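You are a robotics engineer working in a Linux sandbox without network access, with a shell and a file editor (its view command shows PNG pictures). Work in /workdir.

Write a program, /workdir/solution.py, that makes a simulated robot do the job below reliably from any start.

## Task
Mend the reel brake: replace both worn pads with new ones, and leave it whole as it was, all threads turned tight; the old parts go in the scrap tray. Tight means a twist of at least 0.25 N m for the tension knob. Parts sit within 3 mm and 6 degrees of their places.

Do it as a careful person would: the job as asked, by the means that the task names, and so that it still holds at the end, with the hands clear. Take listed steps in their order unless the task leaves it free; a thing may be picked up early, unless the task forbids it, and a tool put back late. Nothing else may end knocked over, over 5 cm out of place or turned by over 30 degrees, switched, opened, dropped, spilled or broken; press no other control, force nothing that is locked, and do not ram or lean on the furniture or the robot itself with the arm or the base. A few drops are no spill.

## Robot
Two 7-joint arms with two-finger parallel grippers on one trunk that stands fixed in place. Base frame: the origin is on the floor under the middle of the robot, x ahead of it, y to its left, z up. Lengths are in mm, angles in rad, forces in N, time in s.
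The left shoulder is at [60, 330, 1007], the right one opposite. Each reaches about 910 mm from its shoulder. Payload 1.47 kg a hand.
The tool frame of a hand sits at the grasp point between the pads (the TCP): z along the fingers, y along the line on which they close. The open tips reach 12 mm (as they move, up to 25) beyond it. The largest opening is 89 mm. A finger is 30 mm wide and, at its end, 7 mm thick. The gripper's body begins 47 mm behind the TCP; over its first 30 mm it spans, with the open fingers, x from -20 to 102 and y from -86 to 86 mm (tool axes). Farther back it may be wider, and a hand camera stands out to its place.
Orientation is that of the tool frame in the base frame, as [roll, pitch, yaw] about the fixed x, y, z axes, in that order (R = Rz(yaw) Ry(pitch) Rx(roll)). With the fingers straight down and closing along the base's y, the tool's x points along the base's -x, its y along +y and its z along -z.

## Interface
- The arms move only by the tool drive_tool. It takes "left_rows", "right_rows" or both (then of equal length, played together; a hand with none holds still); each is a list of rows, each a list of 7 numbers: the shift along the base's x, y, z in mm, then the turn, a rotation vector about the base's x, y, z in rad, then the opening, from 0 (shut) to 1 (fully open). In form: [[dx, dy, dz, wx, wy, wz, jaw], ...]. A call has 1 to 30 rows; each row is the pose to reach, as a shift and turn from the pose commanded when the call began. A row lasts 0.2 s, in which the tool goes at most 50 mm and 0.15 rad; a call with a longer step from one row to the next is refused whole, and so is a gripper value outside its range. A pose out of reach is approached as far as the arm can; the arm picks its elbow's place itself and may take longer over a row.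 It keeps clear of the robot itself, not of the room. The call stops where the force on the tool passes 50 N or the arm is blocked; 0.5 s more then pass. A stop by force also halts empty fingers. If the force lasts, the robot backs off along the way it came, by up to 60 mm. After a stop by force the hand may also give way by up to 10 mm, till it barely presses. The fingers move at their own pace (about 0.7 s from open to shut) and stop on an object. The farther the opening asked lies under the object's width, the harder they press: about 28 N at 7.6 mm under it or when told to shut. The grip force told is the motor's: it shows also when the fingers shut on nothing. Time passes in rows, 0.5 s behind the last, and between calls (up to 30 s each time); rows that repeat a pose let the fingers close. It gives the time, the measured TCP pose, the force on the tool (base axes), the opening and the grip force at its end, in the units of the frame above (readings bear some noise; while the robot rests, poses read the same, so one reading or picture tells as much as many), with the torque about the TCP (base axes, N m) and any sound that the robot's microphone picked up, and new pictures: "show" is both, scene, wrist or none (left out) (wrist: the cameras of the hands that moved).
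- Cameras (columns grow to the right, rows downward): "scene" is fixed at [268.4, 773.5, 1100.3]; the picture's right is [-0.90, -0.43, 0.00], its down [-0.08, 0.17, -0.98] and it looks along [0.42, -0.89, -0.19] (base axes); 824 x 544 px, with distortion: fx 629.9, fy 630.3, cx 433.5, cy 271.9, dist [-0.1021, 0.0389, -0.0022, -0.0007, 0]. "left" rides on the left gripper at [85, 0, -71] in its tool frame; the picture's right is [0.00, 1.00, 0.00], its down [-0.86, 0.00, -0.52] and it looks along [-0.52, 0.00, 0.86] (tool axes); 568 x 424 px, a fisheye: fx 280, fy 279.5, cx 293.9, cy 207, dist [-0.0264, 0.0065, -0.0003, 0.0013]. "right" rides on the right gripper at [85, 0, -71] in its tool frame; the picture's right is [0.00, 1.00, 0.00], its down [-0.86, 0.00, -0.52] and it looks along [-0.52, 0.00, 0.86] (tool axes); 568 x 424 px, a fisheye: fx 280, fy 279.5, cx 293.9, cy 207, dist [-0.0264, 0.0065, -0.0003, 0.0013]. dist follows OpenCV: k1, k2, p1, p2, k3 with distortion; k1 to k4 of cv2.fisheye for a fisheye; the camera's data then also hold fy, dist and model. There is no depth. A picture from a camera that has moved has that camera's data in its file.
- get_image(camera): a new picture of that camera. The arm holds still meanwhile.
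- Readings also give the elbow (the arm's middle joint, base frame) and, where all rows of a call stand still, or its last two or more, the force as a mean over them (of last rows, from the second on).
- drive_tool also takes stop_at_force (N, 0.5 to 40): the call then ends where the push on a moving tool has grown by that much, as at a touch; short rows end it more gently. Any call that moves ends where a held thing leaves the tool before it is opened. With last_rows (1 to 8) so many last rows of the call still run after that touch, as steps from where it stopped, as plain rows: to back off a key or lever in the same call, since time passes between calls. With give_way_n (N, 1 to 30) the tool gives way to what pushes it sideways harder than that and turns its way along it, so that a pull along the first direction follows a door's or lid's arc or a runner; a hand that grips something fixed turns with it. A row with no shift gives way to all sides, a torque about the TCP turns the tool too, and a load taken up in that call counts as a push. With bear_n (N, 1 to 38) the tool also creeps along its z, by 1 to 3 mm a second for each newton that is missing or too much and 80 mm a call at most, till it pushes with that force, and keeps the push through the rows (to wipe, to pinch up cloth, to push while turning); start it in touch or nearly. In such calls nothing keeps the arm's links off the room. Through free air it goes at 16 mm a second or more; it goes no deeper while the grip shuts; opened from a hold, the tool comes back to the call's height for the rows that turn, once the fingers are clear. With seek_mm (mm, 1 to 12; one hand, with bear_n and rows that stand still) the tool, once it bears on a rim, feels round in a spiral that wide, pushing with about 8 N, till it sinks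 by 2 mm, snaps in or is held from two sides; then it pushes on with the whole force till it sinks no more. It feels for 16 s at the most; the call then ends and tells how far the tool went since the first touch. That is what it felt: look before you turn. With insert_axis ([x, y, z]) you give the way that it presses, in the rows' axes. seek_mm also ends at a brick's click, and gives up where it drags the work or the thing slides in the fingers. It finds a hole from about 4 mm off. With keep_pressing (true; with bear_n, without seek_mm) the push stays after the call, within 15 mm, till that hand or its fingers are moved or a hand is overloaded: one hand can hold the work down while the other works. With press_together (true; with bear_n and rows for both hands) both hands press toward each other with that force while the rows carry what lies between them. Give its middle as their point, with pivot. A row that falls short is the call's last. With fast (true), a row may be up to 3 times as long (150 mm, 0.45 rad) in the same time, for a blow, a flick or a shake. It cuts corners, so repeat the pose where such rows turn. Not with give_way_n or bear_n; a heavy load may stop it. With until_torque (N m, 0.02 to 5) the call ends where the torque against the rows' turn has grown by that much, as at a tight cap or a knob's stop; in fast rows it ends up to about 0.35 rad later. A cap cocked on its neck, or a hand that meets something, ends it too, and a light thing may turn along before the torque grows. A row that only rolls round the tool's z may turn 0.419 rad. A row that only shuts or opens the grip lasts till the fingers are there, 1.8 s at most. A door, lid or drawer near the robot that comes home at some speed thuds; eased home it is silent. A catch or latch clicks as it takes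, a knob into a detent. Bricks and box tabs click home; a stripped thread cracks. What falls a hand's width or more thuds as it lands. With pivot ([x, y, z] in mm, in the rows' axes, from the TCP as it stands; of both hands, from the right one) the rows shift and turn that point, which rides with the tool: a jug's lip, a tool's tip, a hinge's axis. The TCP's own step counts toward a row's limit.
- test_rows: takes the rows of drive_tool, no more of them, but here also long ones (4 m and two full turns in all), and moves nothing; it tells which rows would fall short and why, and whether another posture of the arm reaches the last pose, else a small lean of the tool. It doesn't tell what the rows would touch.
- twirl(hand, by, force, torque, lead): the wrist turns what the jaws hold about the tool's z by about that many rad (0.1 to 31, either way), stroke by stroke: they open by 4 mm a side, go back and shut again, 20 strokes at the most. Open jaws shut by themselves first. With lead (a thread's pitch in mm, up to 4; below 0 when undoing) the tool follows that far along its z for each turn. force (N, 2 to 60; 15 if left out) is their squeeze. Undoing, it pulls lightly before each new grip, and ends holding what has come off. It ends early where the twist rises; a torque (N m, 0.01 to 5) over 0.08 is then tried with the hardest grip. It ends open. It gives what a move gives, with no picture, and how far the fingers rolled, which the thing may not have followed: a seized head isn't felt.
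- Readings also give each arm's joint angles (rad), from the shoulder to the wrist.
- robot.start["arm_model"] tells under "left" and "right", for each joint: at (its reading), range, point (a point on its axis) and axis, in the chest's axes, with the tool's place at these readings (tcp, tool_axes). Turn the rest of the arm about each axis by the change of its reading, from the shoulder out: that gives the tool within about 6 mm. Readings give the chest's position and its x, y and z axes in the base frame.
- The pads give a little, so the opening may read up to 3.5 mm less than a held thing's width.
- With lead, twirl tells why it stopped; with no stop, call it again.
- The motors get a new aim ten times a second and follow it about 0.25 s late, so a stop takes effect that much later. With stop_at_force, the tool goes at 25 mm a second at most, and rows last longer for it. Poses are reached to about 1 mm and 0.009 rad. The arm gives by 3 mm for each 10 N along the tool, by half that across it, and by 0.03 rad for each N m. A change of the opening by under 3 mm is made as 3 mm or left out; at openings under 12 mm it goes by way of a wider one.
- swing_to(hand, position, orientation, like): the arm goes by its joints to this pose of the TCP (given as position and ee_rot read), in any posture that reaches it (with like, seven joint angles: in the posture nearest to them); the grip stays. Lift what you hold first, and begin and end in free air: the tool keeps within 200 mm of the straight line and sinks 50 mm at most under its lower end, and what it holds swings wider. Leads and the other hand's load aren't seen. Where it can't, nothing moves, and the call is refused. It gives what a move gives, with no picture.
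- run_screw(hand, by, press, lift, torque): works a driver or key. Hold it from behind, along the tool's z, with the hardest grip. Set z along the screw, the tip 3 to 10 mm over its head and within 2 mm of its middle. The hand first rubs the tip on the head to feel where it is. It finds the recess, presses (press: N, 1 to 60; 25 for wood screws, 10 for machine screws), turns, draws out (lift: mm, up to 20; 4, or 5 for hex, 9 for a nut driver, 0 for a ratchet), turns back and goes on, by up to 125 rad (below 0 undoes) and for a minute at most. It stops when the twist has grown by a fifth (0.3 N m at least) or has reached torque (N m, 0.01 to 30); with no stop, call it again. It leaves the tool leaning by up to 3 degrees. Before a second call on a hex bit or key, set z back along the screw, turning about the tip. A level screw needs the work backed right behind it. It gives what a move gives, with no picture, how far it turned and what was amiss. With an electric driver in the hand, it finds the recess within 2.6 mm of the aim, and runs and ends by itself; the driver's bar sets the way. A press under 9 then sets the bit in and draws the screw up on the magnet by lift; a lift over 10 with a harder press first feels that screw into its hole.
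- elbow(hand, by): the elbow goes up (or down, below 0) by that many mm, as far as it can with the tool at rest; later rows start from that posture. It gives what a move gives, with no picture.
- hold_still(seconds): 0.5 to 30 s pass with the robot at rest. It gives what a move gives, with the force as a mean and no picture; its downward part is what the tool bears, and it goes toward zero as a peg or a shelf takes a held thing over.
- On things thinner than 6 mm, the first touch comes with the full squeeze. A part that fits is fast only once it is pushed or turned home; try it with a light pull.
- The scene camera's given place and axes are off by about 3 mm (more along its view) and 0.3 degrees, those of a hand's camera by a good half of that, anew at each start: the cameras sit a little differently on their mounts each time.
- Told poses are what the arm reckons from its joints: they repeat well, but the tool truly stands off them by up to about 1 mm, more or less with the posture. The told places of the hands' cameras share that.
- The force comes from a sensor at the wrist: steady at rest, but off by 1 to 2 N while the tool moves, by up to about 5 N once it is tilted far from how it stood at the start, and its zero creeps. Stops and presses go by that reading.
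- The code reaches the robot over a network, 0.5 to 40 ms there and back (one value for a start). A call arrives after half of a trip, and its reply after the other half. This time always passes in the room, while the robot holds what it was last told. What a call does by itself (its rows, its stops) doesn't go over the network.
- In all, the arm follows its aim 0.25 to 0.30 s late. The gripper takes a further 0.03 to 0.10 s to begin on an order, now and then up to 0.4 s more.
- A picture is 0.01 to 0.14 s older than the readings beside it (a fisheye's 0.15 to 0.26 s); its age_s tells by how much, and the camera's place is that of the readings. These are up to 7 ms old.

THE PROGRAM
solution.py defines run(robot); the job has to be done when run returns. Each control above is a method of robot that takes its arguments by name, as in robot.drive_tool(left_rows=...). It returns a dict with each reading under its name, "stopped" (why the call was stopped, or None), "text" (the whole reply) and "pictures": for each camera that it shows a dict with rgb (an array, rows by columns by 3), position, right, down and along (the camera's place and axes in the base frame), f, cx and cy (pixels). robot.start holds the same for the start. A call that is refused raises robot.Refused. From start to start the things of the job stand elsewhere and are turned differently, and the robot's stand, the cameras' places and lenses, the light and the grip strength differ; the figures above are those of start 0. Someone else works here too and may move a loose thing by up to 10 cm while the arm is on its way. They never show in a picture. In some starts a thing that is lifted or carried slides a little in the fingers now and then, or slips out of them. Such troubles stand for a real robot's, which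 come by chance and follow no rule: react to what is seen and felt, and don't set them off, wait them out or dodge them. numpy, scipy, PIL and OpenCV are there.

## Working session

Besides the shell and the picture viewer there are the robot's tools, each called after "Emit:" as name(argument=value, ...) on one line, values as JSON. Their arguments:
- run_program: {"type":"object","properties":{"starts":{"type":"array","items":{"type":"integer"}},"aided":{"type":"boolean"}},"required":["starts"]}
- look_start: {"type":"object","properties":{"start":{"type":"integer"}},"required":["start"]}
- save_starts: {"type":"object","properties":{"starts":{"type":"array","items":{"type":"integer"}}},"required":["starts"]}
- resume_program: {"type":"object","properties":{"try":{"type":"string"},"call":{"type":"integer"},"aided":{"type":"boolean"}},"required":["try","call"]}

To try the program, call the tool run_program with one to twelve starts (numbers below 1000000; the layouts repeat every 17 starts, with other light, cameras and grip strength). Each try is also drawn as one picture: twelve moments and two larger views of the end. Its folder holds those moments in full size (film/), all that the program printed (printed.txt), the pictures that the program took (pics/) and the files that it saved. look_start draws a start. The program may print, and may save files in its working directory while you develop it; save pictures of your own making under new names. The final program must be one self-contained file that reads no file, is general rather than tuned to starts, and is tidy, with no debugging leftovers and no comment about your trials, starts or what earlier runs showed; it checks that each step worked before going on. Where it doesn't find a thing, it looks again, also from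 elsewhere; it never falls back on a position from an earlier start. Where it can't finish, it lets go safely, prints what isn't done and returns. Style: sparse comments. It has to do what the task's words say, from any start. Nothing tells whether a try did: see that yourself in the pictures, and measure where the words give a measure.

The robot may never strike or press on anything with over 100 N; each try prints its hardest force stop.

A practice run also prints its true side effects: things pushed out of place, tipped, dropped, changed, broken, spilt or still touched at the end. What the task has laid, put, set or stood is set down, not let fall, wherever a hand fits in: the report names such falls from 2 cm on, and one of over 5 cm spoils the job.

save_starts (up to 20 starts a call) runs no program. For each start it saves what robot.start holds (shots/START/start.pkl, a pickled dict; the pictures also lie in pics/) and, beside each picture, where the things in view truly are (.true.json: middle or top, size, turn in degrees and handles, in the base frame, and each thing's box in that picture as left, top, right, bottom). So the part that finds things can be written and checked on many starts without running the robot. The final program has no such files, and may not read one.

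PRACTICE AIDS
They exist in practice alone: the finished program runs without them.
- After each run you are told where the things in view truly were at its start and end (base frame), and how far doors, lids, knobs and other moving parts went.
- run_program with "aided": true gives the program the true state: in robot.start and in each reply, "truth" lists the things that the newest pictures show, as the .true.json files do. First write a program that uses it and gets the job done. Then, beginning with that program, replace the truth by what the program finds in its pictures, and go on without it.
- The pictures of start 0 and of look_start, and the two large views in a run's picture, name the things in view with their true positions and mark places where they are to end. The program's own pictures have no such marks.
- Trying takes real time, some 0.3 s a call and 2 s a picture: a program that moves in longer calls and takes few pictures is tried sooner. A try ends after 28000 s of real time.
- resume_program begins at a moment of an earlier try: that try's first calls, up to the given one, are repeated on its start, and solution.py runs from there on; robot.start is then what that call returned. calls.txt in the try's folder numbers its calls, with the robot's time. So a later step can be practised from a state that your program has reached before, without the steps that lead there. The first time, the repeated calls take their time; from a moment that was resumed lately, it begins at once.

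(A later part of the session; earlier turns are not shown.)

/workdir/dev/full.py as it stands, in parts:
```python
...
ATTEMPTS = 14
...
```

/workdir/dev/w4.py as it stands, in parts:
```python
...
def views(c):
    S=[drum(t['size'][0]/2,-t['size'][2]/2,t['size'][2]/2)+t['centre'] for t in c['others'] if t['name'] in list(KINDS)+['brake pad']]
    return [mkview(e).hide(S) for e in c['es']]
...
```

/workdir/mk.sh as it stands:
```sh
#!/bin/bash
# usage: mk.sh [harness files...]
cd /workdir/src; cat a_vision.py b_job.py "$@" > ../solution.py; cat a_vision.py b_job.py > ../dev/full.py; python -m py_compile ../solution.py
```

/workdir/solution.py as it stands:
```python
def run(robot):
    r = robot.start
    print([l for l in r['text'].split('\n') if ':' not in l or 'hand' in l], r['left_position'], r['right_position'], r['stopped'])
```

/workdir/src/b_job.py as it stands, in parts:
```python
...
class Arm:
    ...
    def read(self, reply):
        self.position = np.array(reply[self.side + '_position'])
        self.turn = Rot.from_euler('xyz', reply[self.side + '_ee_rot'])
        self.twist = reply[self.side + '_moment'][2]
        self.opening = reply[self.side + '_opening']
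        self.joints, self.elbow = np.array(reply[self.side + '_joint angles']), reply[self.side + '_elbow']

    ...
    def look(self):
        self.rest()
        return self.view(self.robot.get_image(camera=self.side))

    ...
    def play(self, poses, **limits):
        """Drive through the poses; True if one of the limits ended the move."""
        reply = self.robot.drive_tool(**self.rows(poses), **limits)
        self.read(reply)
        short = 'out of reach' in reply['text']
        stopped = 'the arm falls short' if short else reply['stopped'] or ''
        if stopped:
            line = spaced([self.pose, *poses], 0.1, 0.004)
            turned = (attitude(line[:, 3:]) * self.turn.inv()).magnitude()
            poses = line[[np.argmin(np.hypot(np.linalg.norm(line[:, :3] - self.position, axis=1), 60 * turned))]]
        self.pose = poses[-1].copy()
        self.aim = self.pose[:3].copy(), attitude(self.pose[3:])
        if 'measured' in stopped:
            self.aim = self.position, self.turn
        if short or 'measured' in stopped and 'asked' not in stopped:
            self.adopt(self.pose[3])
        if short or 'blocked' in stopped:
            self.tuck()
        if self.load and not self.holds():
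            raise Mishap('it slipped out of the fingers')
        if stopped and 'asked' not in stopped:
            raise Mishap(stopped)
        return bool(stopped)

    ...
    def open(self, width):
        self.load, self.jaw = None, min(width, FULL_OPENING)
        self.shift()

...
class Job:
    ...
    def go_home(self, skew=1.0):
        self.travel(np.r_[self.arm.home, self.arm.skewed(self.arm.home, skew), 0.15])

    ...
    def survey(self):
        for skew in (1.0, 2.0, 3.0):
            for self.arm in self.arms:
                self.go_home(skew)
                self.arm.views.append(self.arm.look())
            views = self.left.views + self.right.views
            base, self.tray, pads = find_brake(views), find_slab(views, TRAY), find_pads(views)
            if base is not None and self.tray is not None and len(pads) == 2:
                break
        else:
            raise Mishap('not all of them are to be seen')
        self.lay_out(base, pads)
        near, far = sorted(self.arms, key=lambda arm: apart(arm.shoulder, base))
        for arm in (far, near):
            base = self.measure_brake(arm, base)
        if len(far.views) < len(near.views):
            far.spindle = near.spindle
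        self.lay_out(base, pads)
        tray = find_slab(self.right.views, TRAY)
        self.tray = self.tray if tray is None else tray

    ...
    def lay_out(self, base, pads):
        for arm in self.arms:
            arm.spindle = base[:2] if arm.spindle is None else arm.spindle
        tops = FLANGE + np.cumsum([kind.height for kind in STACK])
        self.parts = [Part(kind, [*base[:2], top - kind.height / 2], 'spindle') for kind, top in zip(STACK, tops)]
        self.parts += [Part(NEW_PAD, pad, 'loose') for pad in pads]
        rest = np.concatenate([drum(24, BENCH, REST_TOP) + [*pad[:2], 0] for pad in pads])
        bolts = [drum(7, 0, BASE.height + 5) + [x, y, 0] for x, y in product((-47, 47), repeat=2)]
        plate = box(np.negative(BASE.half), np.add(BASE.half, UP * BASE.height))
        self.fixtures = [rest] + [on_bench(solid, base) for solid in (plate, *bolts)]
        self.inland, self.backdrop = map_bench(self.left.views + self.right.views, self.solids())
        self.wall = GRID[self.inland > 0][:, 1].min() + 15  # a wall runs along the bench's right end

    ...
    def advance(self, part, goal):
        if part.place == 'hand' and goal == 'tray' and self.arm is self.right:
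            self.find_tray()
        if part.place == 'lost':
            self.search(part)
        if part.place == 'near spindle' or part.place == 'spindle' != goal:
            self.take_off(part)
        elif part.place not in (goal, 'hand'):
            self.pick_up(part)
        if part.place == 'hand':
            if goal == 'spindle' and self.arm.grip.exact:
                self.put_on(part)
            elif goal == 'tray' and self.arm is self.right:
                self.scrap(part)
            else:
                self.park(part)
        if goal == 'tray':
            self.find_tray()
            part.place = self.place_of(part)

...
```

```bash
cd /workdir; cat src/a_vision.py
```

```text
"""Mend the reel brake: strip the spindle, scrap the worn pads, rebuild with the new ones."""
from collections import namedtuple
from contextlib import suppress
from functools import cached_property
from itertools import islice, product

import cv2
import numpy as np
from scipy.spatial.transform import Rotation as Rot

Kind = namedtuple('Kind', 'name width height hole bevel colour')
Slab = namedtuple('Slab', 'half height taper bevel colour')
# The part's centre in the tool frame, the tilt that levels it, and whether it can go on the spindle so.
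Grip = namedtuple('Grip', 'centre level exact')

KNOB = Kind('tension knob', 43.8, 22, 8.05, 3.7, 'red')
COLLAR = Kind('spring collar', 38, 9, 8.8, 1.3, 'steel')
SPRING = Kind('coil spring', 28, 32, 0, 2.5, 'yellow')
PLATE = Kind('pressure plate', 50, 10, 8.8, 1.3, 'yellow')
DISC = Kind('brake disc', 50, 14, 8.8, 1.3, 'steel')
WORN_PAD = Kind('worn pad', 56, 6, 8.8, 0.4, 'dark')
NEW_PAD = Kind('new pad', 56, 6, 8.8, 0.4, 'cork')
STACK = (WORN_PAD, DISC, WORN_PAD, PLATE, SPRING, COLLAR, KNOB)
BASE = Slab((59.65, 59.65, 0), 11.9, 0, 2.3, 'blue')
TRAY = Slab((85, 60, 0), 30, 6, 1, 'warm')

BENCH = 740.0
TRAY_FLOOR, REST_TOP, FLANGE, SPINDLE_TOP = BENCH + 4, BENCH + 12, BENCH + 58, BENCH + 157.6
KNOB_HOME = FLANGE + sum(kind.height for kind in STACK) - KNOB.height / 2
THREAD, PITCH = 10.5, 1.75
LOBE = np.pi / 3
HUB, BORE = 12.7, 6.2
STROKE = 4 * LOBE
TIGHT = 0.45
TILT = 0.63  # leaning by this much, the gripper's body passes the spindle
TILT_LIMITS = -1.0, 0.65
SKEWS = np.radians([50, 65, 80, 35, 95, 110, 125, 25])  # the hand's heading against the arm's, best first
ALL_SKEWS = np.r_[SKEWS, np.radians(np.arange(140, 340, 12))]
STANCES = [(np.radians(skew), tilt) for skew, tilt in
           ((50, TILT), (60, 0), (180, 0), (300, 0), (90, TILT), (180, -0.3), (315, 0.3), (25, TILT))]
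FULL_OPENING, SPARE = 89, 16
REACH_MARGIN, STRAIGHT_ELBOW = 11, 0.4
GOOD_FIT = 0.4
ATTEMPTS = 14

# Ranges of log(red / green), log(blue / green) and log(green), taken against the bench.
COLOURS = {
    'bench': ((-0.3, -0.2, -0.9), (0.12, 0.14, 0.5)),
    'blue': ((-9, 0.45, -9), (0.2, 9, 9)),
    'red': ((0.9, -0.4, -9), (9, 0.6, 9)),
    'yellow': ((0.25, -9, -1.2), (0.9, -0.55, 9)),
    'warm': ((0.3, -9, -0.8), (0.95, 0.05, 9)),
    'cork': ((0.35, -0.75, -0.6), (0.9, 0, 9)),
    'steel': ((0.14, 0.05, -0.6), (0.48, 0.45, 0.75)),
    'dark': ([(0.2, -0.42, -9), (-0.15, -9, -9)], [(0.75, 0.4, 0.15), (0.75, 0.4, -1.1)]),
}
ALIKE = [{'red'}, {'steel', 'dark'}, {'yellow', 'cork', 'warm'}]

UP = np.array([0.0, 0.0, 1.0])
CELL = 2
GRID = np.moveaxis(np.mgrid[200:1100:CELL, -700:800:CELL], 0, -1).astype(float)


class Mishap(Exception):
    """A step went wrong and may be tried again."""


# ---------------------------------------------------------------- geometry

def unit(vectors):
    return vectors / (np.linalg.norm(vectors, axis=-1, keepdims=True) + 1e-12)


def apart(a, b):
    return np.linalg.norm(a[..., :2] - b[..., :2], axis=-1)


def nearest(angle, wanted, period):
    return angle + period * np.round((wanted - angle) / period)


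def heading(angle):
    return np.stack([np.cos(angle), np.sin(angle), 0 * angle], -1)


def attitude(yaw_tilt):
    """The tool's turn: fingers down, then swung forward by the tilt along the yaw's heading."""
    return Rot.from_euler('ZY', np.multiply(yaw_tilt, [1, -1])) * Rot.from_rotvec([0, np.pi, 0])


def part_turn(pose):
    """A part's pose is its centre, its lean about x and y, and its spin."""
    return Rot.from_rotvec([*pose[3:5], 0]) * Rot.from_rotvec(UP * pose[5])


def on_bench(points, place):
    return Rot.from_rotvec(UP * place[2]).apply(points) + [*place[:2], BENCH]


def box(low, high):
    return np.array(list(product(*np.linspace(low, high, 7).T)))


def drum(radius, low, high):
    rim = heading(np.arange(24) * np.pi / 12)
    return np.concatenate([r * rim + z * UP for r, z in product((radius, radius / 2), (low, high))])


def finger_tip(opening):
    return np.sqrt(54.7 ** 2 - (opening / 2 - 9.4) ** 2) - 30


def fingers(opening):
    y, z = opening / 2, finger_tip(opening)
    links = (box((-15, y, z - 18), (15, y + 7.5, z)), box((-15, y, z - 48), (15, y + 13, z - 18)),
             box((-20, y - 10, -60), (20, y + 42, z - 48)))
    return [link * [1, side, 1] for link in links for side in (1, -1)]


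def hand(opening):
    camera, palm = box((20, -25, -105), (102, 25, -47)), box((-20, -60, -77), (40, 60, -47))
    return np.concatenate([*fingers(opening), camera, palm, drum(65, -190, -77), drum(120, -310, -190)])


def cells(points):
    index = np.rint((points[..., :2] - GRID[0, 0]) / CELL).astype(int)
    return np.clip(index, 0, np.subtract(GRID.shape[:2], 1))


def stamp(image, solid, value):
    cv2.fillConvexPoly(image, cv2.convexHull(np.int32(cells(solid)[:, ::-1])), float(value))


def disc(radius):
    return cv2.getStructuringElement(cv2.MORPH_ELLIPSE, (2 * round(radius / CELL) + 1,) * 2)


def clearance(relief, pose, points):
    placed = attitude(pose[3:]).apply(points) + pose[:3]
    return np.min(placed[:, 2] - relief[tuple(cells(placed).T)])


def spaced(poses, step, turn):
    """The line through tool poses (x, y, z, yaw, tilt) in short steps, without its first point."""
    line = []
    for a, b in zip(poses[:-1], poses[1:]):
        count = max(np.linalg.norm((b - a)[:3]) / step, np.linalg.norm((b - a)[3:]) / turn, 1)
        line.extend(np.linspace(a, b, int(np.ceil(count)) + 1)[1:])
    return np.array(line)


# ---------------------------------------------------------------- seeing

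class View:
    """A hand camera's picture; `clear` marks the pixels that nothing known covers."""

    def __init__(self, picture, mount):
        self.picture = picture
        self.remount(mount)
        red, green, blue = cv2.split(cv2.GaussianBlur(np.float32(picture['rgb']), (0, 0), 0.7))
        self.contrast = cv2.merge([(red + green + blue) / 3, 1.5 * (red - green), blue - green])
        tint = np.log(cv2.merge([(red + 8) / (green + 8), (blue + 8) / (green + 8), green + 8]))
        bench = (tint[..., :2] < -0.1).all(-1) & (green > np.maximum(red * 1.1, 40))
        self.tint = tint - (np.median(tint[bench], axis=0) if bench.any() else 0)
        self.clear = np.zeros(red.shape, np.uint8)
        cv2.circle(self.clear, (int(picture['cx']), int(picture['cy'])), int(picture['f']), 1, -1)
        self.clear[:4] = self.clear[345:] = 0

    def remount(self, mount):
        """Correct the camera's told place by a shift (mm) and a turn (mrad) in its own axes."""
        axes = np.array([self.picture[name] for name in ('right', 'down', 'along')])
        self.eye = self.picture['position'] + mount[:3] @ axes
        self.axes = Rot.from_rotvec(mount[3:] / 1000).as_matrix() @ axes

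    def project(self, points):
        lens, rays = self.picture, (points - self.eye) @ self.axes.T
        radius = np.hypot(rays[..., 0], rays[..., 1]) + 1e-9
        angle = np.arctan2(radius, rays[..., 2])
        scale = angle * np.polyval([*lens['dist'][::-1], 1], angle ** 2) / radius
        return rays[..., :2] * scale[..., None] * [lens['f'], lens['fy']] + [lens['cx'], lens['cy']]

    def hide(self, solids):
        for solid in solids:
            hull = cv2.convexHull(np.int32(self.project(solid).clip(-2000, 2000).round()))
            cv2.fillConvexPoly(self.clear, hull, 0)
            cv2.polylines(self.clear, [hull], True, 0, 5)
        return self

    def shows(self, colour, points):
        """For a 2-D array of points: 1 where the colour shows, -1 where another does, 0 if hidden."""
        low, high = COLOURS[colour]
        tint = self.tint[:, :, None]
        inside = np.float32(((tint > low) & (tint < high)).all(-1).any(-1))
        return sample((2 * inside - 1) * self.clear, self.project(points))

    def normals(self, points, tangents):
        return unit((self.project(points + 0.1 * tangents) - self.project(points))[:, ::-1] * [1, -1])

    @cached_property
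    def texture(self):
        x, y = (cv2.Sobel(self.contrast, -1, *order) / 8 for order in ((1, 0), (0, 1)))
        products = cv2.merge([(a * b).sum(-1) for a, b in ((x, x), (2 * x, y), (y, y))])
        return cv2.GaussianBlur(products, (0, 0), 1.5) * self.clear[..., None]

    def support(self, outline, shifts):
        """How well edges run along the outline, for each shift of it."""
        points, tangents, shown = outline
        x, y = self.normals(points[shown], tangents[shown]).T
        texture = sample(self.texture, self.project(points[shown] + shifts[:, None]))
        across = (texture * np.c_[x * x, x * y, y * y]).sum(-1)
        return np.mean(np.maximum(2 * across - texture[..., 0] - texture[..., 2], 0) / (across + 12), 1)

    def edges(self, points, tangents, reach):
        """The strongest edge across each outline point: its pixel, normal, weight and visibility."""
        pixels, normals = self.project(points), self.normals(points, tangents)
        steps = np.arange(-reach - 1, reach + 1.1, 0.5)
        profile = sample(self.contrast, pixels[:, None] + steps[:, None] * normals[:, None])
        slope = np.linalg.norm(profile[:, 2:] - profile[:, :-2], axis=-1)
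        best = np.argmax((slope * np.exp(-0.5 * (steps[1:-1] / reach) ** 2))[:, 1:-1], 1) + 1
        before, peak, after = (slope[np.arange(len(best)), best + i] for i in (-1, 0, 1))
        bend = np.minimum(before - 2 * peak + after, -1e-3)
        shift = steps[best + 1] + 0.25 * np.clip((before - after) / bend, -2, 2)
        weight = np.minimum(1, peak / 12) * (peak > np.maximum(0.98 * np.maximum(before, after), 4))
        return pixels + shift[:, None] * normals, normals, weight, sample(self.clear, pixels[None])[0] > 0


def sample(image, pixels):
    return cv2.remap(image, np.float32(pixels), None, cv2.INTER_LINEAR)


def plans(views, colour, height):
    level = np.dstack([GRID, np.full(GRID.shape[:2], height)])
    return np.array([view.shows(colour, level) for view in views])


def plan(views, colour, height, unseen=0):
    """A map of the plane at this height, from 1 where all views show the colour to -1 where none does."""
    layers = plans(views, colour, height)
    return np.where(layers.any(0), layers.sum(0) / np.maximum(abs(layers).sum(0), 1), np.float32(unseen))


def match(evidence, radius, half=(0, 0), yaw=0.0):
    """How well a disc or rounded rectangle stands out from its surroundings, at each cell; 1 at best."""
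    margin = (min(half) + radius) / 2 + 2
    size = int((np.hypot(*half) + radius + margin) / CELL)
    x, y = np.mgrid[-size:size + 1, -size:size + 1] * CELL
    along, across = x * np.cos(yaw) + y * np.sin(yaw), y * np.cos(yaw) - x * np.sin(yaw)
    outside = np.hypot(np.maximum(abs(along) - half[0], 0), np.maximum(abs(across) - half[1], 0)) - radius
    body, band = outside < 0, (outside > 2) & (outside < margin)
    kernel = np.float32(body / body.sum() - band / band.sum()) / 2
    return cv2.filter2D(evidence, -1, kernel, borderType=cv2.BORDER_CONSTANT)


def peaks(score, least, spacing):
    score = score.copy()
    while score.max() > least:
        place = GRID[np.unravel_index(score.argmax(), score.shape)]
        yield place
        score[apart(GRID, place) < spacing] = least


def grazed(core, along, out, side, radius, eye):
    """The line that shows on a rounded edge between a wall and a top or bottom, and which of these face the eye."""
    ray = eye - core
    wall, cap = (out * ray).sum(1) > 0, side * ray[:, 2] > 0
    normal = unit(np.cross(along, ray))
    normal *= np.sign((normal * (out + side * UP)).sum(1))[:, None]
    return core + radius * np.where((wall & cap)[:, None], out, normal), wall, cap


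def slab_outline(slab, place, eye):
    turn = Rot.from_rotvec(UP * place[2])
    eye = turn.inv().apply(eye - [*place[:2], BENCH])
    out = heading(np.repeat(np.arange(4), 17) * np.pi / 2)
    along = np.cross(UP, out)
    core = (out + along * np.tile(np.linspace(-0.83, 0.83, 17), 4)[:, None]) * slab.half - out * slab.bevel
    facing = unit(out * slab.height - UP * slab.taper)
    lines = []
    for edge, side in ((core + slab.bevel * UP - slab.taper * out, -1), (core + (slab.height - slab.bevel) * UP, 1)):
        points, wall, cap = grazed(edge, along, facing, side, slab.bevel, eye)
        lines.append((on_bench(points, place), turn.apply(along), wall ^ cap))
    return joined(lines)


def part_outline(kind, pose, eye):
    turn = part_turn(pose)
    eye = turn.inv().apply(eye - pose[:3])
    angles = np.arange(72) * np.pi / 36
    radius, ends = np.full(72, kind.width / 2), [kind.height / 2, -kind.height / 2]
    if kind is KNOB:
        off = (angles + LOBE / 2) % LOBE - LOBE / 2
        lobes = 20.8 * np.cos(off) + np.sqrt(np.maximum(4.2 ** 2 - (20.8 * np.sin(off)) ** 2, 0))
        radius, ends[1] = np.maximum(radius, lobes), -3.8
    rim, spokes = (radius - kind.bevel)[:, None] * heading(angles), heading(angles[::3])
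    along = unit(np.roll(rim, -1, 0) - np.roll(rim, 1, 0))
    ring = kind not in (KNOB, SPRING)
    lines = []
    for z, side in zip(ends, (1, -1)):
        lift = UP * (z - side * kind.bevel)
        points, wall, cap = grazed(rim + lift, along, np.cross(along, UP), side, kind.bevel, eye)
        lines.append((points, along, wall | cap if ring else wall ^ cap))
        if ring:
            core = (kind.hole + kind.bevel) * spokes + lift
            points, _, cap = grazed(core, np.cross(UP, spokes), -spokes, side, kind.bevel, eye)
            lines.append((points, np.cross(UP, spokes), cap))
    if kind is KNOB:
        for radius, z in ((kind.hole, 10.6), (BORE, -10.8), (HUB, -10.5)):
            lines.append((radius * spokes + z * UP, np.cross(UP, spokes), np.full(24, eye[2] / z > 1)))
    else:
        heights = np.arange(ends[1] + 1.5, ends[0] - 1)[:, None] * UP
        distance = np.hypot(*eye[:2])
        for side in (1, -1):
            angle = np.arctan2(eye[1], eye[0]) + side * np.arccos(min(1, kind.width / 2 / distance))
            lines.append((kind.width / 2 * heading(angle) + heights, 0 * heights + UP,
                          np.full(len(heights), distance > kind.width)))
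    points, tangents, shown = joined(lines)
    return turn.apply(points) + pose[:3], turn.apply(tangents), shown


def joined(lines):
    return [np.concatenate(column) for column in zip(*lines)]


def fit(views, outline, guess, doubt, reaches):
    """Lay outline(state, view) on the views' edges; gives the state and the share of it that fits."""
    state, doubt = np.array(guess, float), np.array(doubt, float)
    for reach in reaches:
        found, total = [], 0
        for view in views:
            points, tangents, shown = outline(state, view)
            pixels, normals, weight, clear = view.edges(points, tangents, reach)
            use = shown & clear
            found.append((view, use, pixels[use], normals[use], weight[use]))
            total += max(use.sum(), shown.sum() / 2)

        def misfit(trial):
            return np.concatenate([((view.project(outline(trial, view)[0][use]) - pixels) * normals).sum(1)
                                   for view, use, pixels, normals, _ in found])

        weight, error = np.concatenate([edge[-1] for edge in found]), misfit(state)
        slopes = np.array([(misfit(state + nudge) - error) * 1e4 for nudge in np.diag(doubt / 1e4)])
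        step = np.zeros(len(state))
        for _ in range(5):
            pull = slopes * weight / (reach ** 2 / 4 + 4 * (error + step @ slopes) ** 2)
            step = -np.linalg.solve(pull @ slopes.T + np.eye(len(state)), pull @ error + (state - guess) / doubt)
        state = state + step * doubt
    return state, np.sum(weight * (abs(error + step @ slopes) < 1.4)) / total


def fit_part(views, kind, guess, doubt, reaches=(10, 6, 3, 2, 2)):
    spins = (0, LOBE / 3, -LOBE / 3) if kind is KNOB else (0,)
    fits = [fit(views, lambda pose, view: part_outline(kind, pose, view.eye), guess + np.eye(6)[5] * spin,
                [*doubt, 0.2 if kind is KNOB else 1e-3], reaches) for spin in spins]
    return max(fits, key=lambda result: result[1])


def find_slab(views, slab, bonus=0.0):
    """The place (x, y, yaw) of the base or the tray, or None."""
    evidence = np.minimum(*(plan(views, slab.colour, BENCH + z) for z in (-slab.taper, slab.height)))
    yaws = np.radians(np.arange(-90, 90, 6))
    scores = [match(evidence, 4, np.subtract(slab.half[:2], 4), yaw) + bonus for yaw in yaws]
    best = np.argmax([score.max() for score in scores])
    for place in peaks(scores[best], 0.5, 0):
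        return fit(views, lambda state, view: slab_outline(slab, state, view.eye),
                   [*place, yaws[best]], [6, 6, 0.06], (6, 4, 3, 2))[0]
    return None


def find_brake(views):
    return find_slab(views, BASE, 0.3 * match(plan(views, KNOB.colour, KNOB_HOME + 6), KNOB.width / 2) - 0.1)


def likeness(views, kind, height):
    """A map of how well a part with its centre at this height would fit the colours seen."""
    return np.minimum(*(match(plan(views, kind.colour, height + end * kind.height, -1), kind.width / 2)
                        for end in (-0.5, 0.5)))


def leads(view, kind):
    """A map of where the part may be, lying flat or showing only a patch of its colour."""
    patches = cv2.blur(plan([view], kind.colour, BENCH + 8), (7, 7))
    return np.maximum(likeness([view], kind, BENCH + 4 + kind.height / 2), 0.35 * patches)


def find_pads(views):
    height = REST_TOP + NEW_PAD.height / 2
    places = peaks(likeness(views, NEW_PAD, height), 0.45, NEW_PAD.width)
    return [np.r_[place, height] for place in islice(places, 2)]


def share(views, kind, pose, colour):
    """How much of a part at this pose shows the colour."""
    ring = part_turn(pose).apply(0.4 * kind.width * heading(np.arange(36) * np.pi / 18))[None] + pose[:3]
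    shown = np.array([view.shows(colour, ring) for view in views])
    return np.sum(shown > 0) / max(np.count_nonzero(shown), 1)


def rough_poses(views, kind, near):
    """The best poses of a sweep over lean and place."""
    leans = [0, 0.25, 0.5, 0.75, 1.0, 1.3, np.pi / 2] + [2.0, 2.7, np.pi] * (kind is KNOB)
    shifts, found = np.mgrid[-33:34:3, -33:34:3, :1].reshape(3, -1).T, []
    for lean, floor in [*product(leans, [BENCH]), *product(leans[:3], [BENCH + 6]), (0, REST_TOP), (0, REST_TOP + 6)]:
        height = floor + (kind.width * np.sin(lean) + kind.height * abs(np.cos(lean))) / 2
        for angle in np.linspace(0, 2 * np.pi, 1 + int(24 * abs(np.sin(lean))), endpoint=False):
            pose = np.r_[near, height, lean * heading(angle)]
            score = sum(view.support(part_outline(kind, pose, view.eye), shifts) for view in views)
            pose[:3] += shifts[score.argmax()]
            found.append((score.max(), pose))
    return [pose for _, pose in sorted(found, key=lambda result: -result[0])[:12]]


def find_pose(views, kind, near):
    """The pose of a part that may lie any way up near this place, or None."""
    fits = [fit_part(views, kind, pose, [3, 3, 3, 0.15, 0.15], (6, 4, 3, 2, 2))
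            for pose in rough_poses(views, kind, near)]
    pose, quality = max(fits, key=lambda result: result[1])
    least = (0.72, 0.58, 0.49)[len(views) - 1] + share(views, kind, pose, BASE.colour) / 2
    if quality < least or share(views, kind, pose, kind.colour) < 0.35:
        return None
    lean = np.hypot(*pose[3:5])
    if np.sin(lean) < 0.09:
        pose[3:5] = unit(pose[3:5]) * nearest(0, lean, np.pi)
        heights = np.array([BENCH, TRAY_FLOOR, REST_TOP]) + kind.height / 2
        if pose[2] < heights[-1] + 3:
            pose[2] = heights[abs(heights - pose[2]).argmin()]
    return pose


def map_bench(views, known):
    """Maps of the distance from the bench's edge and of the height of what stands at its back."""
    free = np.uint8((plans(views, 'bench', BENCH) > 0).any(0))
    for solid in known:
        stamp(free, solid, 1)
    free = cv2.morphologyEx(cv2.morphologyEx(free, cv2.MORPH_CLOSE, disc(6)), cv2.MORPH_OPEN, disc(10))
    _, labels, sizes, _ = cv2.connectedComponentsWithStats(free)
    top = np.zeros_like(free)
    stamp(top, GRID[labels == 1 + sizes[1:, cv2.CC_STAT_AREA].argmax()], 1)
    taken = cv2.morphologyEx(top & (1 - free), cv2.MORPH_OPEN, disc(30))
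    return distances(top), np.float32(BENCH + np.minimum(3 * CELL * taken.cumsum(0), 280))


def distances(mask):
    return CELL * cv2.distanceTransform(np.uint8(mask), cv2.DIST_L2, 5)


def calibrate(views, base):
    """The camera's mounting error, the base's place and the fit's quality, from views round the whole brake."""
    def outline(state, view):
        view.remount(state[:6])
        shift = state[10:].reshape(-1, 3)[views.index(view)]
        points, tangents, shown = slab_outline(BASE, state[6:9], view.eye)
        rays = unit((view.eye - points)[:, :2])
        toward = state[6:8] - points[:, :2]
        behind = ((toward * rays).sum(1) > 0) & (abs((toward[:, ::-1] * rays) @ [1, -1]) < 34)
        knob = part_outline(KNOB, np.r_[state[6:8], KNOB_HOME, 0, 0, state[9]], view.eye)
        points, tangents, shown = joined([(points, tangents, shown & ~behind), knob])
        return points + shift, tangents, shown

    knob, _ = fit_part(views, KNOB, np.r_[base[:2], KNOB_HOME, 0, 0, 0], [5, 5, 2, 1e-3, 1e-3])
    guess = np.r_[np.zeros(6), knob[:2], base[2], knob[5], np.zeros(3 * len(views))]
    doubt = np.r_[[1.5] * 3, [2] * 3, 10, 10, 0.05, 0.1, [0.3] * 3 * len(views)]
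    state, quality = fit(views, outline, guess, doubt, (8, 5, 3, 2, 2))
    return state[:6], state[6:9], quality
```

```bash
cd /workdir; sed -n 290,340p src/b_job.py; grep -n "attempt" src/*.py
```

```text
    def in_reach(self, goal):
        path, body = np.r_[self.route(goal), [goal]], self.arm.body()
        rightmost = min(attitude(pose[3:]).apply(body)[:, 1].min() + pose[1] for pose in path[len(path) // 2:])
        return rightmost > self.wall and self.arm.reaches(path)

    def choose(self, options):
        """The first (pose, grip) that the arm can get to, or None."""
        return next((option for option in islice(options, 30) if self.in_reach(option[0])), None)

    def roomy(self, options, body, part):
        """The options in which the body touches nothing but the part, those with most room first."""
        options = list(options)
        for margin in (12, 6, 2):
            relief = self.relief(margin, part)
            clear = [clearance(relief, pose, body) > -0.5 for pose, _ in options]
            yield from (option for option, free in zip(options, clear) if free)
            options = [option for option, free in zip(options, clear) if not free]

    def skews(self):
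        return np.roll(SKEWS, -(self.attempt // 2))

    def go_home(self, skew=1.0):
        self.travel(np.r_[self.arm.home, self.arm.skewed(self.arm.home, skew), 0.15])

    def use(self, arm):
        if arm is not self.arm:
            self.go_home()
            self.arm = arm

    def arms_for(self, part, point):
        usual = self.right if part.kind is WORN_PAD else self.left
        if part.kind is KNOB:
            usual = min(self.arms, key=lambda arm: apart(arm.shoulder, arm.spindle))
        return sorted(self.arms, key=lambda arm: apart(arm.shoulder, point) - 180 * (arm is usual))

    def circle(self, point, count):
        """Views of what lies under the point, from different sides."""
        views = []
        for skew, tilt in STANCES:
            yaw = self.arm.skewed(point, skew)
            pose = np.r_[point - 100 * tilt * heading(yaw), yaw, tilt]
            if len(views) < count and self.in_reach(pose):
                self.travel(pose)
                views.append(self.arm.look())
        return views

    # Finding things

    def survey(self):
        for skew in (1.0, 2.0, 3.0):
src/b_job.py:215:        self.wall, self.attempt = -np.inf, 0
src/b_job.py:310:        return np.roll(SKEWS, -(self.attempt // 2))
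src/b_job.py:721:        for self.attempt in range(ATTEMPTS):
```

```bash
cd /workdir; cp src/b_job.py dev/b_job_before_tidy.py; python - <<'E'
p='src/b_job.py'
s=open(p).read()
def rep(a,b):
    global s
    assert s.count(a)==1,(a,s.count(a))
    s=s.replace(a,b)
rep("""        if short or 'measured' in stopped and 'asked' not in stopped:""","""        if short or ('measured' in stopped and 'asked' not in stopped):""")
rep("""            for self.arm in self.arms:
                self.go_home(skew)
                self.arm.views.append(self.arm.look())
""","""            for arm in self.arms:
                self.arm = arm
                self.go_home(skew)
                arm.views.append(arm.look())
""")
rep("""        for self.attempt in range(ATTEMPTS):
            try:
""","""        for attempt in range(ATTEMPTS):
            self.attempt = attempt
            try:
""")
rep("""        if part.place == 'near spindle' or part.place == 'spindle' != goal:""","""        if part.place == 'near spindle' or (part.place == 'spindle' and goal != 'spindle'):""")
open(p,'w').write(s)
E
./mk.sh; wc -l solution.py; awk 'length>120' solution.py; python -m pyflakes solution.py 2>&1 | head; grep -n "truth\|open(.*['\"]\|print(" solution.py; md5sum solution.py; cp solution.py dev/final_candidate_1.py
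```

```text
1237 solution.py
python3.13: No module named pyflakes
1236:            print('Stopped:', error)
1237:    print('Not done: ' + '; '.join(job.to_do) if job.to_do else 'The brake is mended.')
804ccc588dd8062720b459281cfad3d8  solution.py
```

Emit:
run_program(starts=[6000,6001,6002,6003,6004,6005,6006,6007,6008,6009,6010,6011])

```text
start 6000: the program ran to its end; ended at 779 s after 487 calls; force stops 0; side effects: none; picture: runs/036_start6000/film.png
truly, at the start (base frame, mm): brake pad middle [427.0, 229.0, 755.0], turned -66.0 degrees; brake disc middle [580.0, 80.0, 811.0], turned -90.0 degrees; brake pad middle [512.0, 268.0, 755.0], turned -66.0 degrees; pressure plate middle [580.0, 80.0, 829.0], turned -90.0 degrees; coil spring middle [580.0, 80.0, 850.0], turned -90.0 degrees; spring collar middle [580.0, 80.0, 870.0], turned -90.0 degrees; tension knob middle [580.0, 80.0, 886.0], turned -90.0 degrees; worn pad middle [580.0, 80.0, 801.0], turned -90.0 degrees; worn pad middle [580.0, 80.0, 821.0], turned -90.0 degrees; scrap tray top [580.0, -255.0, 744.0], turned -85.0 degrees; scrap tray middle [580.0, -255.0, 755.0], turned -85.0 degrees; pad rest middle [469.0, 249.0, 746.0], turned -66.0 degrees
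truly, at the end (base frame, mm): brake pad middle [580.0, 80.0, 801.0], turned -76.0 degrees; brake disc middle [580.0, 80.0, 811.0], turned -90.0 degrees; brake pad middle [580.0, 80.0, 821.0], turned -89.0 degrees; pressure plate middle [580.0, 80.0, 829.0], turned -91.0 degrees; coil spring middle [581.0, 80.0, 850.0], turned -91.0 degrees; spring collar middle [580.0, 80.0, 870.0], turned -90.0 degrees; tension knob middle [580.0, 80.0, 886.0], turned 155.0 degrees; worn pad middle [615.0, -250.0, 747.0], turned -45.0 degrees; worn pad middle [543.0, -257.0, 747.0], turned -119.0 degrees; scrap tray top [579.0, -252.0, 744.0], turned -85.0 degrees; scrap tray middle [579.0, -252.0, 755.0], turned -85.0 degrees; pad rest middle [469.0, 249.0, 746.0], turned -66.0 degrees
The brake is mended.

start 6001: the program ran to its end; ended at 769 s after 481 calls; force stops 0; side effects: none; picture: runs/036_start6001/film.png
truly, at the start (base frame, mm): brake pad middle [559.0, 165.0, 755.0], turned -72.0 degrees; brake disc middle [680.0, 80.0, 811.0], turned -90.0 degrees; brake pad middle [648.0, 195.0, 755.0], turned -72.0 degrees; pressure plate middle [680.0, 80.0, 829.0], turned -90.0 degrees; coil spring middle [680.0, 80.0, 850.0], turned -90.0 degrees; spring collar middle [680.0, 80.0, 870.0], turned -90.0 degrees; tension knob middle [680.0, 80.0, 886.0], turned -90.0 degrees; worn pad middle [680.0, 80.0, 801.0], turned -90.0 degrees; worn pad middle [680.0, 80.0, 821.0], turned -90.0 degrees; scrap tray top [694.0, -178.0, 744.0], turned -62.0 degrees; pad rest middle [603.0, 180.0, 746.0], turned -72.0 degrees
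truly, at the end (base frame, mm): brake pad middle [680.0, 81.0, 821.0], turned -76.0 degrees; brake disc middle [680.0, 81.0, 811.0], turned -88.0 degrees; brake pad middle [680.0, 80.0, 801.0], turned -81.0 degrees; pressure plate middle [680.0, 80.0, 829.0], turned -103.0 degrees; coil spring middle [681.0, 80.0, 850.0], turned 63.0 degrees; spring collar middle [680.0, 80.0, 870.0], turned -89.0 degrees; tension knob middle [680.0, 80.0, 886.0], turned -82.0 degrees; worn pad middle [733.0, -155.0, 747.0], turned -131.0 degrees; worn pad middle [666.0, -193.0, 747.0], turned -123.0 degrees; scrap tray top [696.0, -176.0, 744.0], turned -61.0 degrees; pad rest middle [603.0, 180.0, 746.0], turned -72.0 degrees; scrap tray middle [696.0, -176.0, 755.0], turned -61.0 degrees
The brake is mended.

start 6002: the program ran to its end; ended at 695 s after 449 calls; force stops 0; side effects: none; picture: runs/036_start6002/film.png
truly, at the start (base frame, mm): brake pad middle [506.0, 250.0, 755.0], turned -118.0 degrees; brake disc middle [630.0, 30.0, 811.0], turned -90.0 degrees; brake pad middle [588.0, 205.0, 755.0], turned -118.0 degrees; pressure plate middle [630.0, 30.0, 829.0], turned -90.0 degrees; coil spring middle [630.0, 30.0, 850.0], turned -90.0 degrees; spring collar middle [630.0, 30.0, 870.0], turned -90.0 degrees; tension knob middle [630.0, 30.0, 886.0], turned -90.0 degrees; worn pad middle [630.0, 30.0, 801.0], turned -90.0 degrees; worn pad middle [630.0, 30.0, 821.0], turned -90.0 degrees; scrap tray top [519.0, -201.0, 744.0], turned -63.0 degrees; scrap tray middle [519.0, -201.0, 755.0], turned -63.0 degrees
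truly, at the end (base frame, mm): brake pad middle [630.0, 30.0, 821.0], turned -135.0 degrees; brake disc middle [630.0, 30.0, 811.0], turned -93.0 degrees; brake pad middle [630.0, 30.0, 801.0], turned -130.0 degrees; pressure plate middle [630.0, 30.0, 829.0], turned -92.0 degrees; coil spring middle [630.0, 31.0, 850.0], turned -92.0 degrees; spring collar middle [630.0, 30.0, 870.0], turned -92.0 degrees; tension knob middle [630.0, 30.0, 886.0], turned -148.0 degrees; worn pad middle [547.0, -186.0, 747.0], turned -126.0 degrees; worn pad middle [487.0, -217.0, 747.0], turned -129.0 degrees; scrap tray top [519.0, -201.0, 744.0], turned -63.0 degrees; scrap tray middle [519.0, -201.0, 755.0], turned -63.0 degrees; pad rest middle [547.0, 228.0, 746.0], turned -118.0 degrees
The brake is mended.

start 6003: the program ran to its end; ended at 756 s after 484 calls; force stops 0; side effects: none; picture: runs/036_start6003/film.png
truly, at the start (base frame, mm): brake pad middle [519.0, 210.0, 755.0], turned -70.0 degrees; brake disc middle [580.0, 30.0, 811.0], turned -90.0 degrees; brake pad middle [607.0, 242.0, 755.0], turned -70.0 degrees; pressure plate middle [580.0, 30.0, 829.0], turned -90.0 degrees; coil spring middle [580.0, 30.0, 850.0], turned -90.0 degrees; spring collar middle [580.0, 30.0, 870.0], turned -90.0 degrees; tension knob middle [580.0, 30.0, 886.0], turned -90.0 degrees; worn pad middle [580.0, 30.0, 801.0], turned -90.0 degrees; worn pad middle [580.0, 30.0, 821.0], turned -90.0 degrees; scrap tray top [667.0, -251.0, 744.0], turned -100.0 degrees
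truly, at the end (base frame, mm): brake pad middle [580.0, 31.0, 821.0], turned -86.0 degrees; brake disc middle [580.0, 30.0, 811.0], turned -91.0 degrees; brake pad middle [580.0, 30.0, 801.0], turned -93.0 degrees; pressure plate middle [580.0, 30.0, 829.0], turned -73.0 degrees; coil spring middle [580.0, 32.0, 850.0], turned -91.0 degrees; spring collar middle [580.0, 30.0, 870.0], turned -93.0 degrees; tension knob middle [580.0, 30.0, 886.0], turned 148.0 degrees; worn pad middle [701.0, -253.0, 747.0], turned -55.0 degrees; worn pad middle [630.0, -245.0, 747.0], turned -128.0 degrees; scrap tray top [666.0, -249.0, 744.0], turned -100.0 degrees; pad rest middle [563.0, 226.0, 746.0], turned -70.0 degrees; scrap tray middle [666.0, -249.0, 755.0], turned -100.0 degrees
The brake is mended.

start 6004: the program ran to its end; ended at 793 s after 508 calls; force stops 0; side effects: none; picture: runs/036_start6004/film.png
truly, at the start (base frame, mm): brake pad middle [563.0, 198.0, 755.0], turned -106.0 degrees; brake disc middle [630.0, 30.0, 811.0], turned -90.0 degrees; brake pad middle [654.0, 172.0, 755.0], turned -106.0 degrees; pressure plate middle [630.0, 30.0, 829.0], turned -90.0 degrees; coil spring middle [630.0, 30.0, 850.0], turned -90.0 degrees; spring collar middle [630.0, 30.0, 870.0], turned -90.0 degrees; tension knob middle [630.0, 30.0, 886.0], turned -90.0 degrees; worn pad middle [630.0, 30.0, 801.0], turned -90.0 degrees; worn pad middle [630.0, 30.0, 821.0], turned -90.0 degrees; scrap tray top [534.0, -249.0, 744.0], turned -74.0 degrees
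truly, at the end (base frame, mm): brake pad middle [631.0, 30.0, 821.0], turned -121.0 degrees; brake disc middle [630.0, 30.0, 811.0], turned -92.0 degrees; brake pad middle [630.0, 30.0, 801.0], turned -121.0 degrees; pressure plate middle [630.0, 30.0, 829.0], turned -92.0 degrees; coil spring middle [631.0, 31.0, 850.0], turned -90.0 degrees; spring collar middle [630.0, 31.0, 870.0], turned -91.0 degrees; tension knob middle [630.0, 30.0, 886.0], turned -89.0 degrees; worn pad middle [563.0, -243.0, 747.0], turned -60.0 degrees; worn pad middle [503.0, -268.0, 747.0], turned -109.0 degrees; scrap tray top [534.0, -249.0, 744.0], turned -74.0 degrees; scrap tray middle [534.0, -249.0, 755.0], turned -74.0 degrees; pad rest middle [608.0, 184.0, 746.0], turned -105.0 degrees
The brake is mended.

start 6005: the program ran to its end; ended at 714 s after 450 calls; force stops 0; side effects: none; picture: runs/036_start6005/film.png
truly, at the start (base frame, mm): brake pad middle [446.0, 164.0, 755.0], turned -102.0 degrees; brake disc middle [530.0, 30.0, 811.0], turned -90.0 degrees; brake pad middle [538.0, 144.0, 755.0], turned -102.0 degrees; pressure plate middle [530.0, 30.0, 829.0], turned -90.0 degrees; coil spring middle [530.0, 30.0, 850.0], turned -90.0 degrees; spring collar middle [530.0, 30.0, 870.0], turned -90.0 degrees; tension knob middle [530.0, 30.0, 886.0], turned -90.0 degrees; worn pad middle [530.0, 30.0, 801.0], turned -90.0 degrees; worn pad middle [530.0, 30.0, 821.0], turned -90.0 degrees; scrap tray top [588.0, -303.0, 744.0], turned -81.0 degrees; pad rest middle [492.0, 154.0, 746.0], turned -102.0 degrees; scrap tray middle [588.0, -303.0, 755.0], turned -81.0 degrees
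truly, at the end (base frame, mm): brake pad middle [530.0, 30.0, 821.0], turned -112.0 degrees; brake disc middle [530.0, 30.0, 811.0], turned -92.0 degrees; brake pad middle [530.0, 31.0, 801.0], turned -114.0 degrees; pressure plate middle [530.0, 30.0, 829.0], turned -96.0 degrees; coil spring middle [530.0, 31.0, 850.0], turned -91.0 degrees; spring collar middle [530.0, 30.0, 870.0], turned -91.0 degrees; tension knob middle [530.0, 30.0, 886.0], turned -155.0 degrees; worn pad middle [621.0, -297.0, 747.0], turned -148.0 degrees; worn pad middle [555.0, -314.0, 747.0], turned -124.0 degrees; scrap tray top [591.0, -300.0, 744.0], turned -81.0 degrees; scrap tray middle [591.0, -300.0, 755.0], turned -81.0 degrees; pad rest middle [492.0, 154.0, 746.0], turned -102.0 degrees
The brake is mended.

start 6006: the program ran to its end; ended at 709 s after 451 calls; force stops 0; side effects: none; picture: runs/036_start6006/film.png
truly, at the start (base frame, mm): brake pad middle [532.0, 169.0, 755.0], turned -58.0 degrees; brake disc middle [630.0, 80.0, 811.0], turned -90.0 degrees; brake pad middle [612.0, 219.0, 755.0], turned -58.0 degrees; pressure plate middle [630.0, 80.0, 829.0], turned -90.0 degrees; coil spring middle [630.0, 80.0, 850.0], turned -90.0 degrees; spring collar middle [630.0, 80.0, 870.0], turned -90.0 degrees; tension knob middle [630.0, 80.0, 886.0], turned -90.0 degrees; worn pad middle [630.0, 80.0, 801.0], turned -90.0 degrees; worn pad middle [630.0, 80.0, 821.0], turned -90.0 degrees; scrap tray top [607.0, -221.0, 744.0], turned -109.0 degrees; pad rest middle [572.0, 194.0, 746.0], turned -58.0 degrees
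truly, at the end (base frame, mm): brake pad middle [630.0, 80.0, 821.0], turned -62.0 degrees; brake disc middle [630.0, 80.0, 811.0], turned -89.0 degrees; brake pad middle [630.0, 80.0, 801.0], turned -70.0 degrees; pressure plate middle [630.0, 80.0, 829.0], turned -89.0 degrees; coil spring middle [631.0, 80.0, 850.0], turned -75.0 degrees; spring collar middle [630.0, 80.0, 870.0], turned -84.0 degrees; tension knob middle [630.0, 80.0, 886.0], turned -25.0 degrees; worn pad middle [639.0, -234.0, 747.0], turned -70.0 degrees; worn pad middle [573.0, -210.0, 747.0], turned -134.0 degrees; scrap tray top [608.0, -220.0, 744.0], turned -109.0 degrees; scrap tray middle [608.0, -220.0, 755.0], turned -109.0 degrees; pad rest middle [572.0, 194.0, 746.0], turned -58.0 degrees
The brake is mended.

start 6007: the program ran to its end; ended at 816 s after 517 calls; force stops 0; side effects: none; picture: runs/036_start6007/film.png
truly, at the start (base frame, mm): brake pad middle [595.0, 158.0, 755.0], turned -80.0 degrees; brake disc middle [630.0, -20.0, 811.0], turned -90.0 degrees; brake pad middle [688.0, 175.0, 755.0], turned -80.0 degrees; pressure plate middle [630.0, -20.0, 829.0], turned -90.0 degrees; coil spring middle [630.0, -20.0, 850.0], turned -90.0 degrees; spring collar middle [630.0, -20.0, 870.0], turned -90.0 degrees; tension knob middle [630.0, -20.0, 886.0], turned -90.0 degrees; worn pad middle [630.0, -20.0, 801.0], turned -90.0 degrees; worn pad middle [630.0, -20.0, 821.0], turned -90.0 degrees; scrap tray top [508.0, -333.0, 744.0], turned -97.0 degrees
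truly, at the end (base frame, mm): brake pad middle [630.0, -20.0, 821.0], turned -95.0 degrees; brake disc middle [630.0, -20.0, 811.0], turned -105.0 degrees; brake pad middle [630.0, -19.0, 801.0], turned -96.0 degrees; pressure plate middle [630.0, -20.0, 829.0], turned -93.0 degrees; coil spring middle [631.0, -19.0, 850.0], turned -91.0 degrees; spring collar middle [630.0, -20.0, 870.0], turned -95.0 degrees; tension knob middle [630.0, -20.0, 886.0], turned 88.0 degrees; worn pad middle [543.0, -346.0, 747.0], turned -41.0 degrees; worn pad middle [474.0, -329.0, 747.0], turned -114.0 degrees; scrap tray top [509.0, -330.0, 744.0], turned -97.0 degrees; scrap tray middle [509.0, -330.0, 755.0], turned -97.0 degrees; pad rest middle [642.0, 166.0, 746.0], turned -80.0 degrees
The brake is mended.

start 6008: the program ran to its end; ended at 709 s after 450 calls; force stops 0; side effects: none; picture: runs/036_start6008/film.png
truly, at the start (base frame, mm): brake pad middle [569.0, 146.0, 755.0], turned -89.0 degrees; brake disc middle [580.0, 30.0, 811.0], turned -90.0 degrees; brake pad middle [663.0, 147.0, 755.0], turned -89.0 degrees; pressure plate middle [580.0, 30.0, 829.0], turned -90.0 degrees; coil spring middle [580.0, 30.0, 850.0], turned -90.0 degrees; spring collar middle [580.0, 30.0, 870.0], turned -90.0 degrees; tension knob middle [580.0, 30.0, 886.0], turned -90.0 degrees; worn pad middle [580.0, 30.0, 801.0], turned -90.0 degrees; worn pad middle [580.0, 30.0, 821.0], turned -90.0 degrees; scrap tray top [462.0, -226.0, 744.0], turned -91.0 degrees; pad rest middle [616.0, 147.0, 746.0], turned -89.0 degrees; scrap tray middle [462.0, -226.0, 755.0], turned -91.0 degrees
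truly, at the end (base frame, mm): brake pad middle [580.0, 31.0, 801.0], turned -96.0 degrees; brake disc middle [580.0, 30.0, 811.0], turned -92.0 degrees; brake pad middle [580.0, 30.0, 821.0], turned -118.0 degrees; pressure plate middle [580.0, 30.0, 829.0], turned -94.0 degrees; coil spring middle [580.0, 31.0, 850.0], turned -91.0 degrees; spring collar middle [580.0, 30.0, 870.0], turned -92.0 degrees; tension knob middle [580.0, 30.0, 886.0], turned -151.0 degrees; worn pad middle [498.0, -223.0, 747.0], turned -49.0 degrees; worn pad middle [426.0, -224.0, 747.0], turned -121.0 degrees; scrap tray top [461.0, -225.0, 744.0], turned -91.0 degrees; scrap tray middle [461.0, -225.0, 755.0], turned -91.0 degrees; pad rest middle [616.0, 147.0, 746.0], turned -89.0 degrees
The brake is mended.

start 6009: the program ran to its end; ended at 695 s after 442 calls; force stops 0; side effects: none; picture: runs/036_start6009/film.png
truly, at the start (base frame, mm): brake pad middle [362.0, 260.0, 755.0], turned -63.0 degrees; brake disc middle [530.0, 80.0, 811.0], turned -90.0 degrees; brake pad middle [445.0, 303.0, 755.0], turned -63.0 degrees; pressure plate middle [530.0, 80.0, 829.0], turned -90.0 degrees; coil spring middle [530.0, 80.0, 850.0], turned -90.0 degrees; spring collar middle [530.0, 80.0, 870.0], turned -90.0 degrees; tension knob middle [530.0, 80.0, 886.0], turned -90.0 degrees; worn pad middle [530.0, 80.0, 801.0], turned -90.0 degrees; worn pad middle [530.0, 80.0, 821.0], turned -90.0 degrees; scrap tray top [418.0, -96.0, 744.0], turned -124.0 degrees; scrap tray middle [418.0, -96.0, 755.0], turned -124.0 degrees; pad rest middle [403.0, 281.0, 746.0], turned -63.0 degrees
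truly, at the end (base frame, mm): brake pad middle [530.0, 80.0, 801.0], turned -77.0 degrees; brake disc middle [530.0, 80.0, 811.0], turned -93.0 degrees; brake pad middle [530.0, 80.0, 821.0], turned -92.0 degrees; pressure plate middle [530.0, 80.0, 829.0], turned -93.0 degrees; coil spring middle [531.0, 80.0, 850.0], turned -93.0 degrees; spring collar middle [530.0, 80.0, 870.0], turned -91.0 degrees; tension knob middle [530.0, 80.0, 886.0], turned -148.0 degrees; worn pad middle [445.0, -115.0, 747.0], turned -72.0 degrees; worn pad middle [391.0, -78.0, 747.0], turned -34.0 degrees; scrap tray top [418.0, -96.0, 744.0], turned -124.0 degrees; pad rest middle [404.0, 281.0, 746.0], turned -63.0 degrees; scrap tray middle [418.0, -96.0, 755.0], turned -124.0 degrees
The brake is mended.

start 6010: the program ran to its end; ended at 807 s after 507 calls; force stops 0; side effects: none; picture: runs/036_start6010/film.png
truly, at the start (base frame, mm): brake pad middle [515.0, 232.0, 755.0], turned -115.0 degrees; brake disc middle [580.0, -20.0, 811.0], turned -90.0 degrees; brake pad middle [600.0, 193.0, 755.0], turned -115.0 degrees; pressure plate middle [580.0, -20.0, 829.0], turned -90.0 degrees; coil spring middle [580.0, -20.0, 850.0], turned -90.0 degrees; spring collar middle [580.0, -20.0, 870.0], turned -90.0 degrees; tension knob middle [580.0, -20.0, 886.0], turned -90.0 degrees; worn pad middle [580.0, -20.0, 801.0], turned -90.0 degrees; worn pad middle [580.0, -20.0, 821.0], turned -90.0 degrees; scrap tray top [526.0, -231.0, 744.0], turned -126.0 degrees; pad rest middle [558.0, 212.0, 746.0], turned -115.0 degrees; scrap tray middle [526.0, -231.0, 755.0], turned -126.0 degrees
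truly, at the end (base frame, mm): brake pad middle [580.0, -19.0, 821.0], turned -138.0 degrees; brake disc middle [580.0, -20.0, 811.0], turned -91.0 degrees; brake pad middle [581.0, -20.0, 801.0], turned -131.0 degrees; pressure plate middle [580.0, -19.0, 829.0], turned -92.0 degrees; coil spring middle [580.0, -18.0, 850.0], turned -91.0 degrees; spring collar middle [580.0, -19.0, 870.0], turned -91.0 degrees; tension knob middle [580.0, -20.0, 886.0], turned 137.0 degrees; worn pad middle [557.0, -247.0, 747.0], turned -63.0 degrees; worn pad middle [502.0, -208.0, 747.0], turned -43.0 degrees; scrap tray top [527.0, -231.0, 744.0], turned -126.0 degrees; scrap tray middle [527.0, -231.0, 755.0], turned -126.0 degrees; pad rest middle [560.0, 213.0, 746.0], turned -116.0 degrees
The brake is mended.

start 6011: the program ran to its end; ended at 721 s after 460 calls; force stops 0; side effects: none; picture: runs/036_start6011/film.png
truly, at the start (base frame, mm): brake pad middle [560.0, 133.0, 755.0], turned -87.0 degrees; brake disc middle [630.0, 30.0, 811.0], turned -90.0 degrees; brake pad middle [653.0, 138.0, 755.0], turned -87.0 degrees; pressure plate middle [630.0, 30.0, 829.0], turned -90.0 degrees; coil spring middle [630.0, 30.0, 850.0], turned -90.0 degrees; spring collar middle [630.0, 30.0, 870.0], turned -90.0 degrees; tension knob middle [630.0, 30.0, 886.0], turned -90.0 degrees; worn pad middle [630.0, 30.0, 801.0], turned -90.0 degrees; worn pad middle [630.0, 30.0, 821.0], turned -90.0 degrees; scrap tray top [514.0, -214.0, 744.0], turned -65.0 degrees; scrap tray middle [514.0, -214.0, 755.0], turned -65.0 degrees; pad rest middle [607.0, 135.0, 746.0], turned -87.0 degrees
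truly, at the end (base frame, mm): brake pad middle [630.0, 30.0, 821.0], turned -93.0 degrees; brake disc middle [630.0, 30.0, 811.0], turned -151.0 degrees; brake pad middle [630.0, 30.0, 801.0], turned -96.0 degrees; pressure plate middle [630.0, 31.0, 829.0], turned -91.0 degrees; coil spring middle [630.0, 31.0, 850.0], turned -91.0 degrees; spring collar middle [630.0, 30.0, 870.0], turned -91.0 degrees; tension knob middle [630.0, 30.0, 886.0], turned 152.0 degrees; worn pad middle [544.0, -201.0, 747.0], turned -129.0 degrees; worn pad middle [484.0, -229.0, 747.0], turned -90.0 degrees; scrap tray top [516.0, -212.0, 744.0], turned -65.0 degrees; scrap tray middle [516.0, -212.0, 755.0], turned -65.0 degrees; pad rest middle [607.0, 135.0, 746.0], turned -87.0 degrees
The brake is mended.
```

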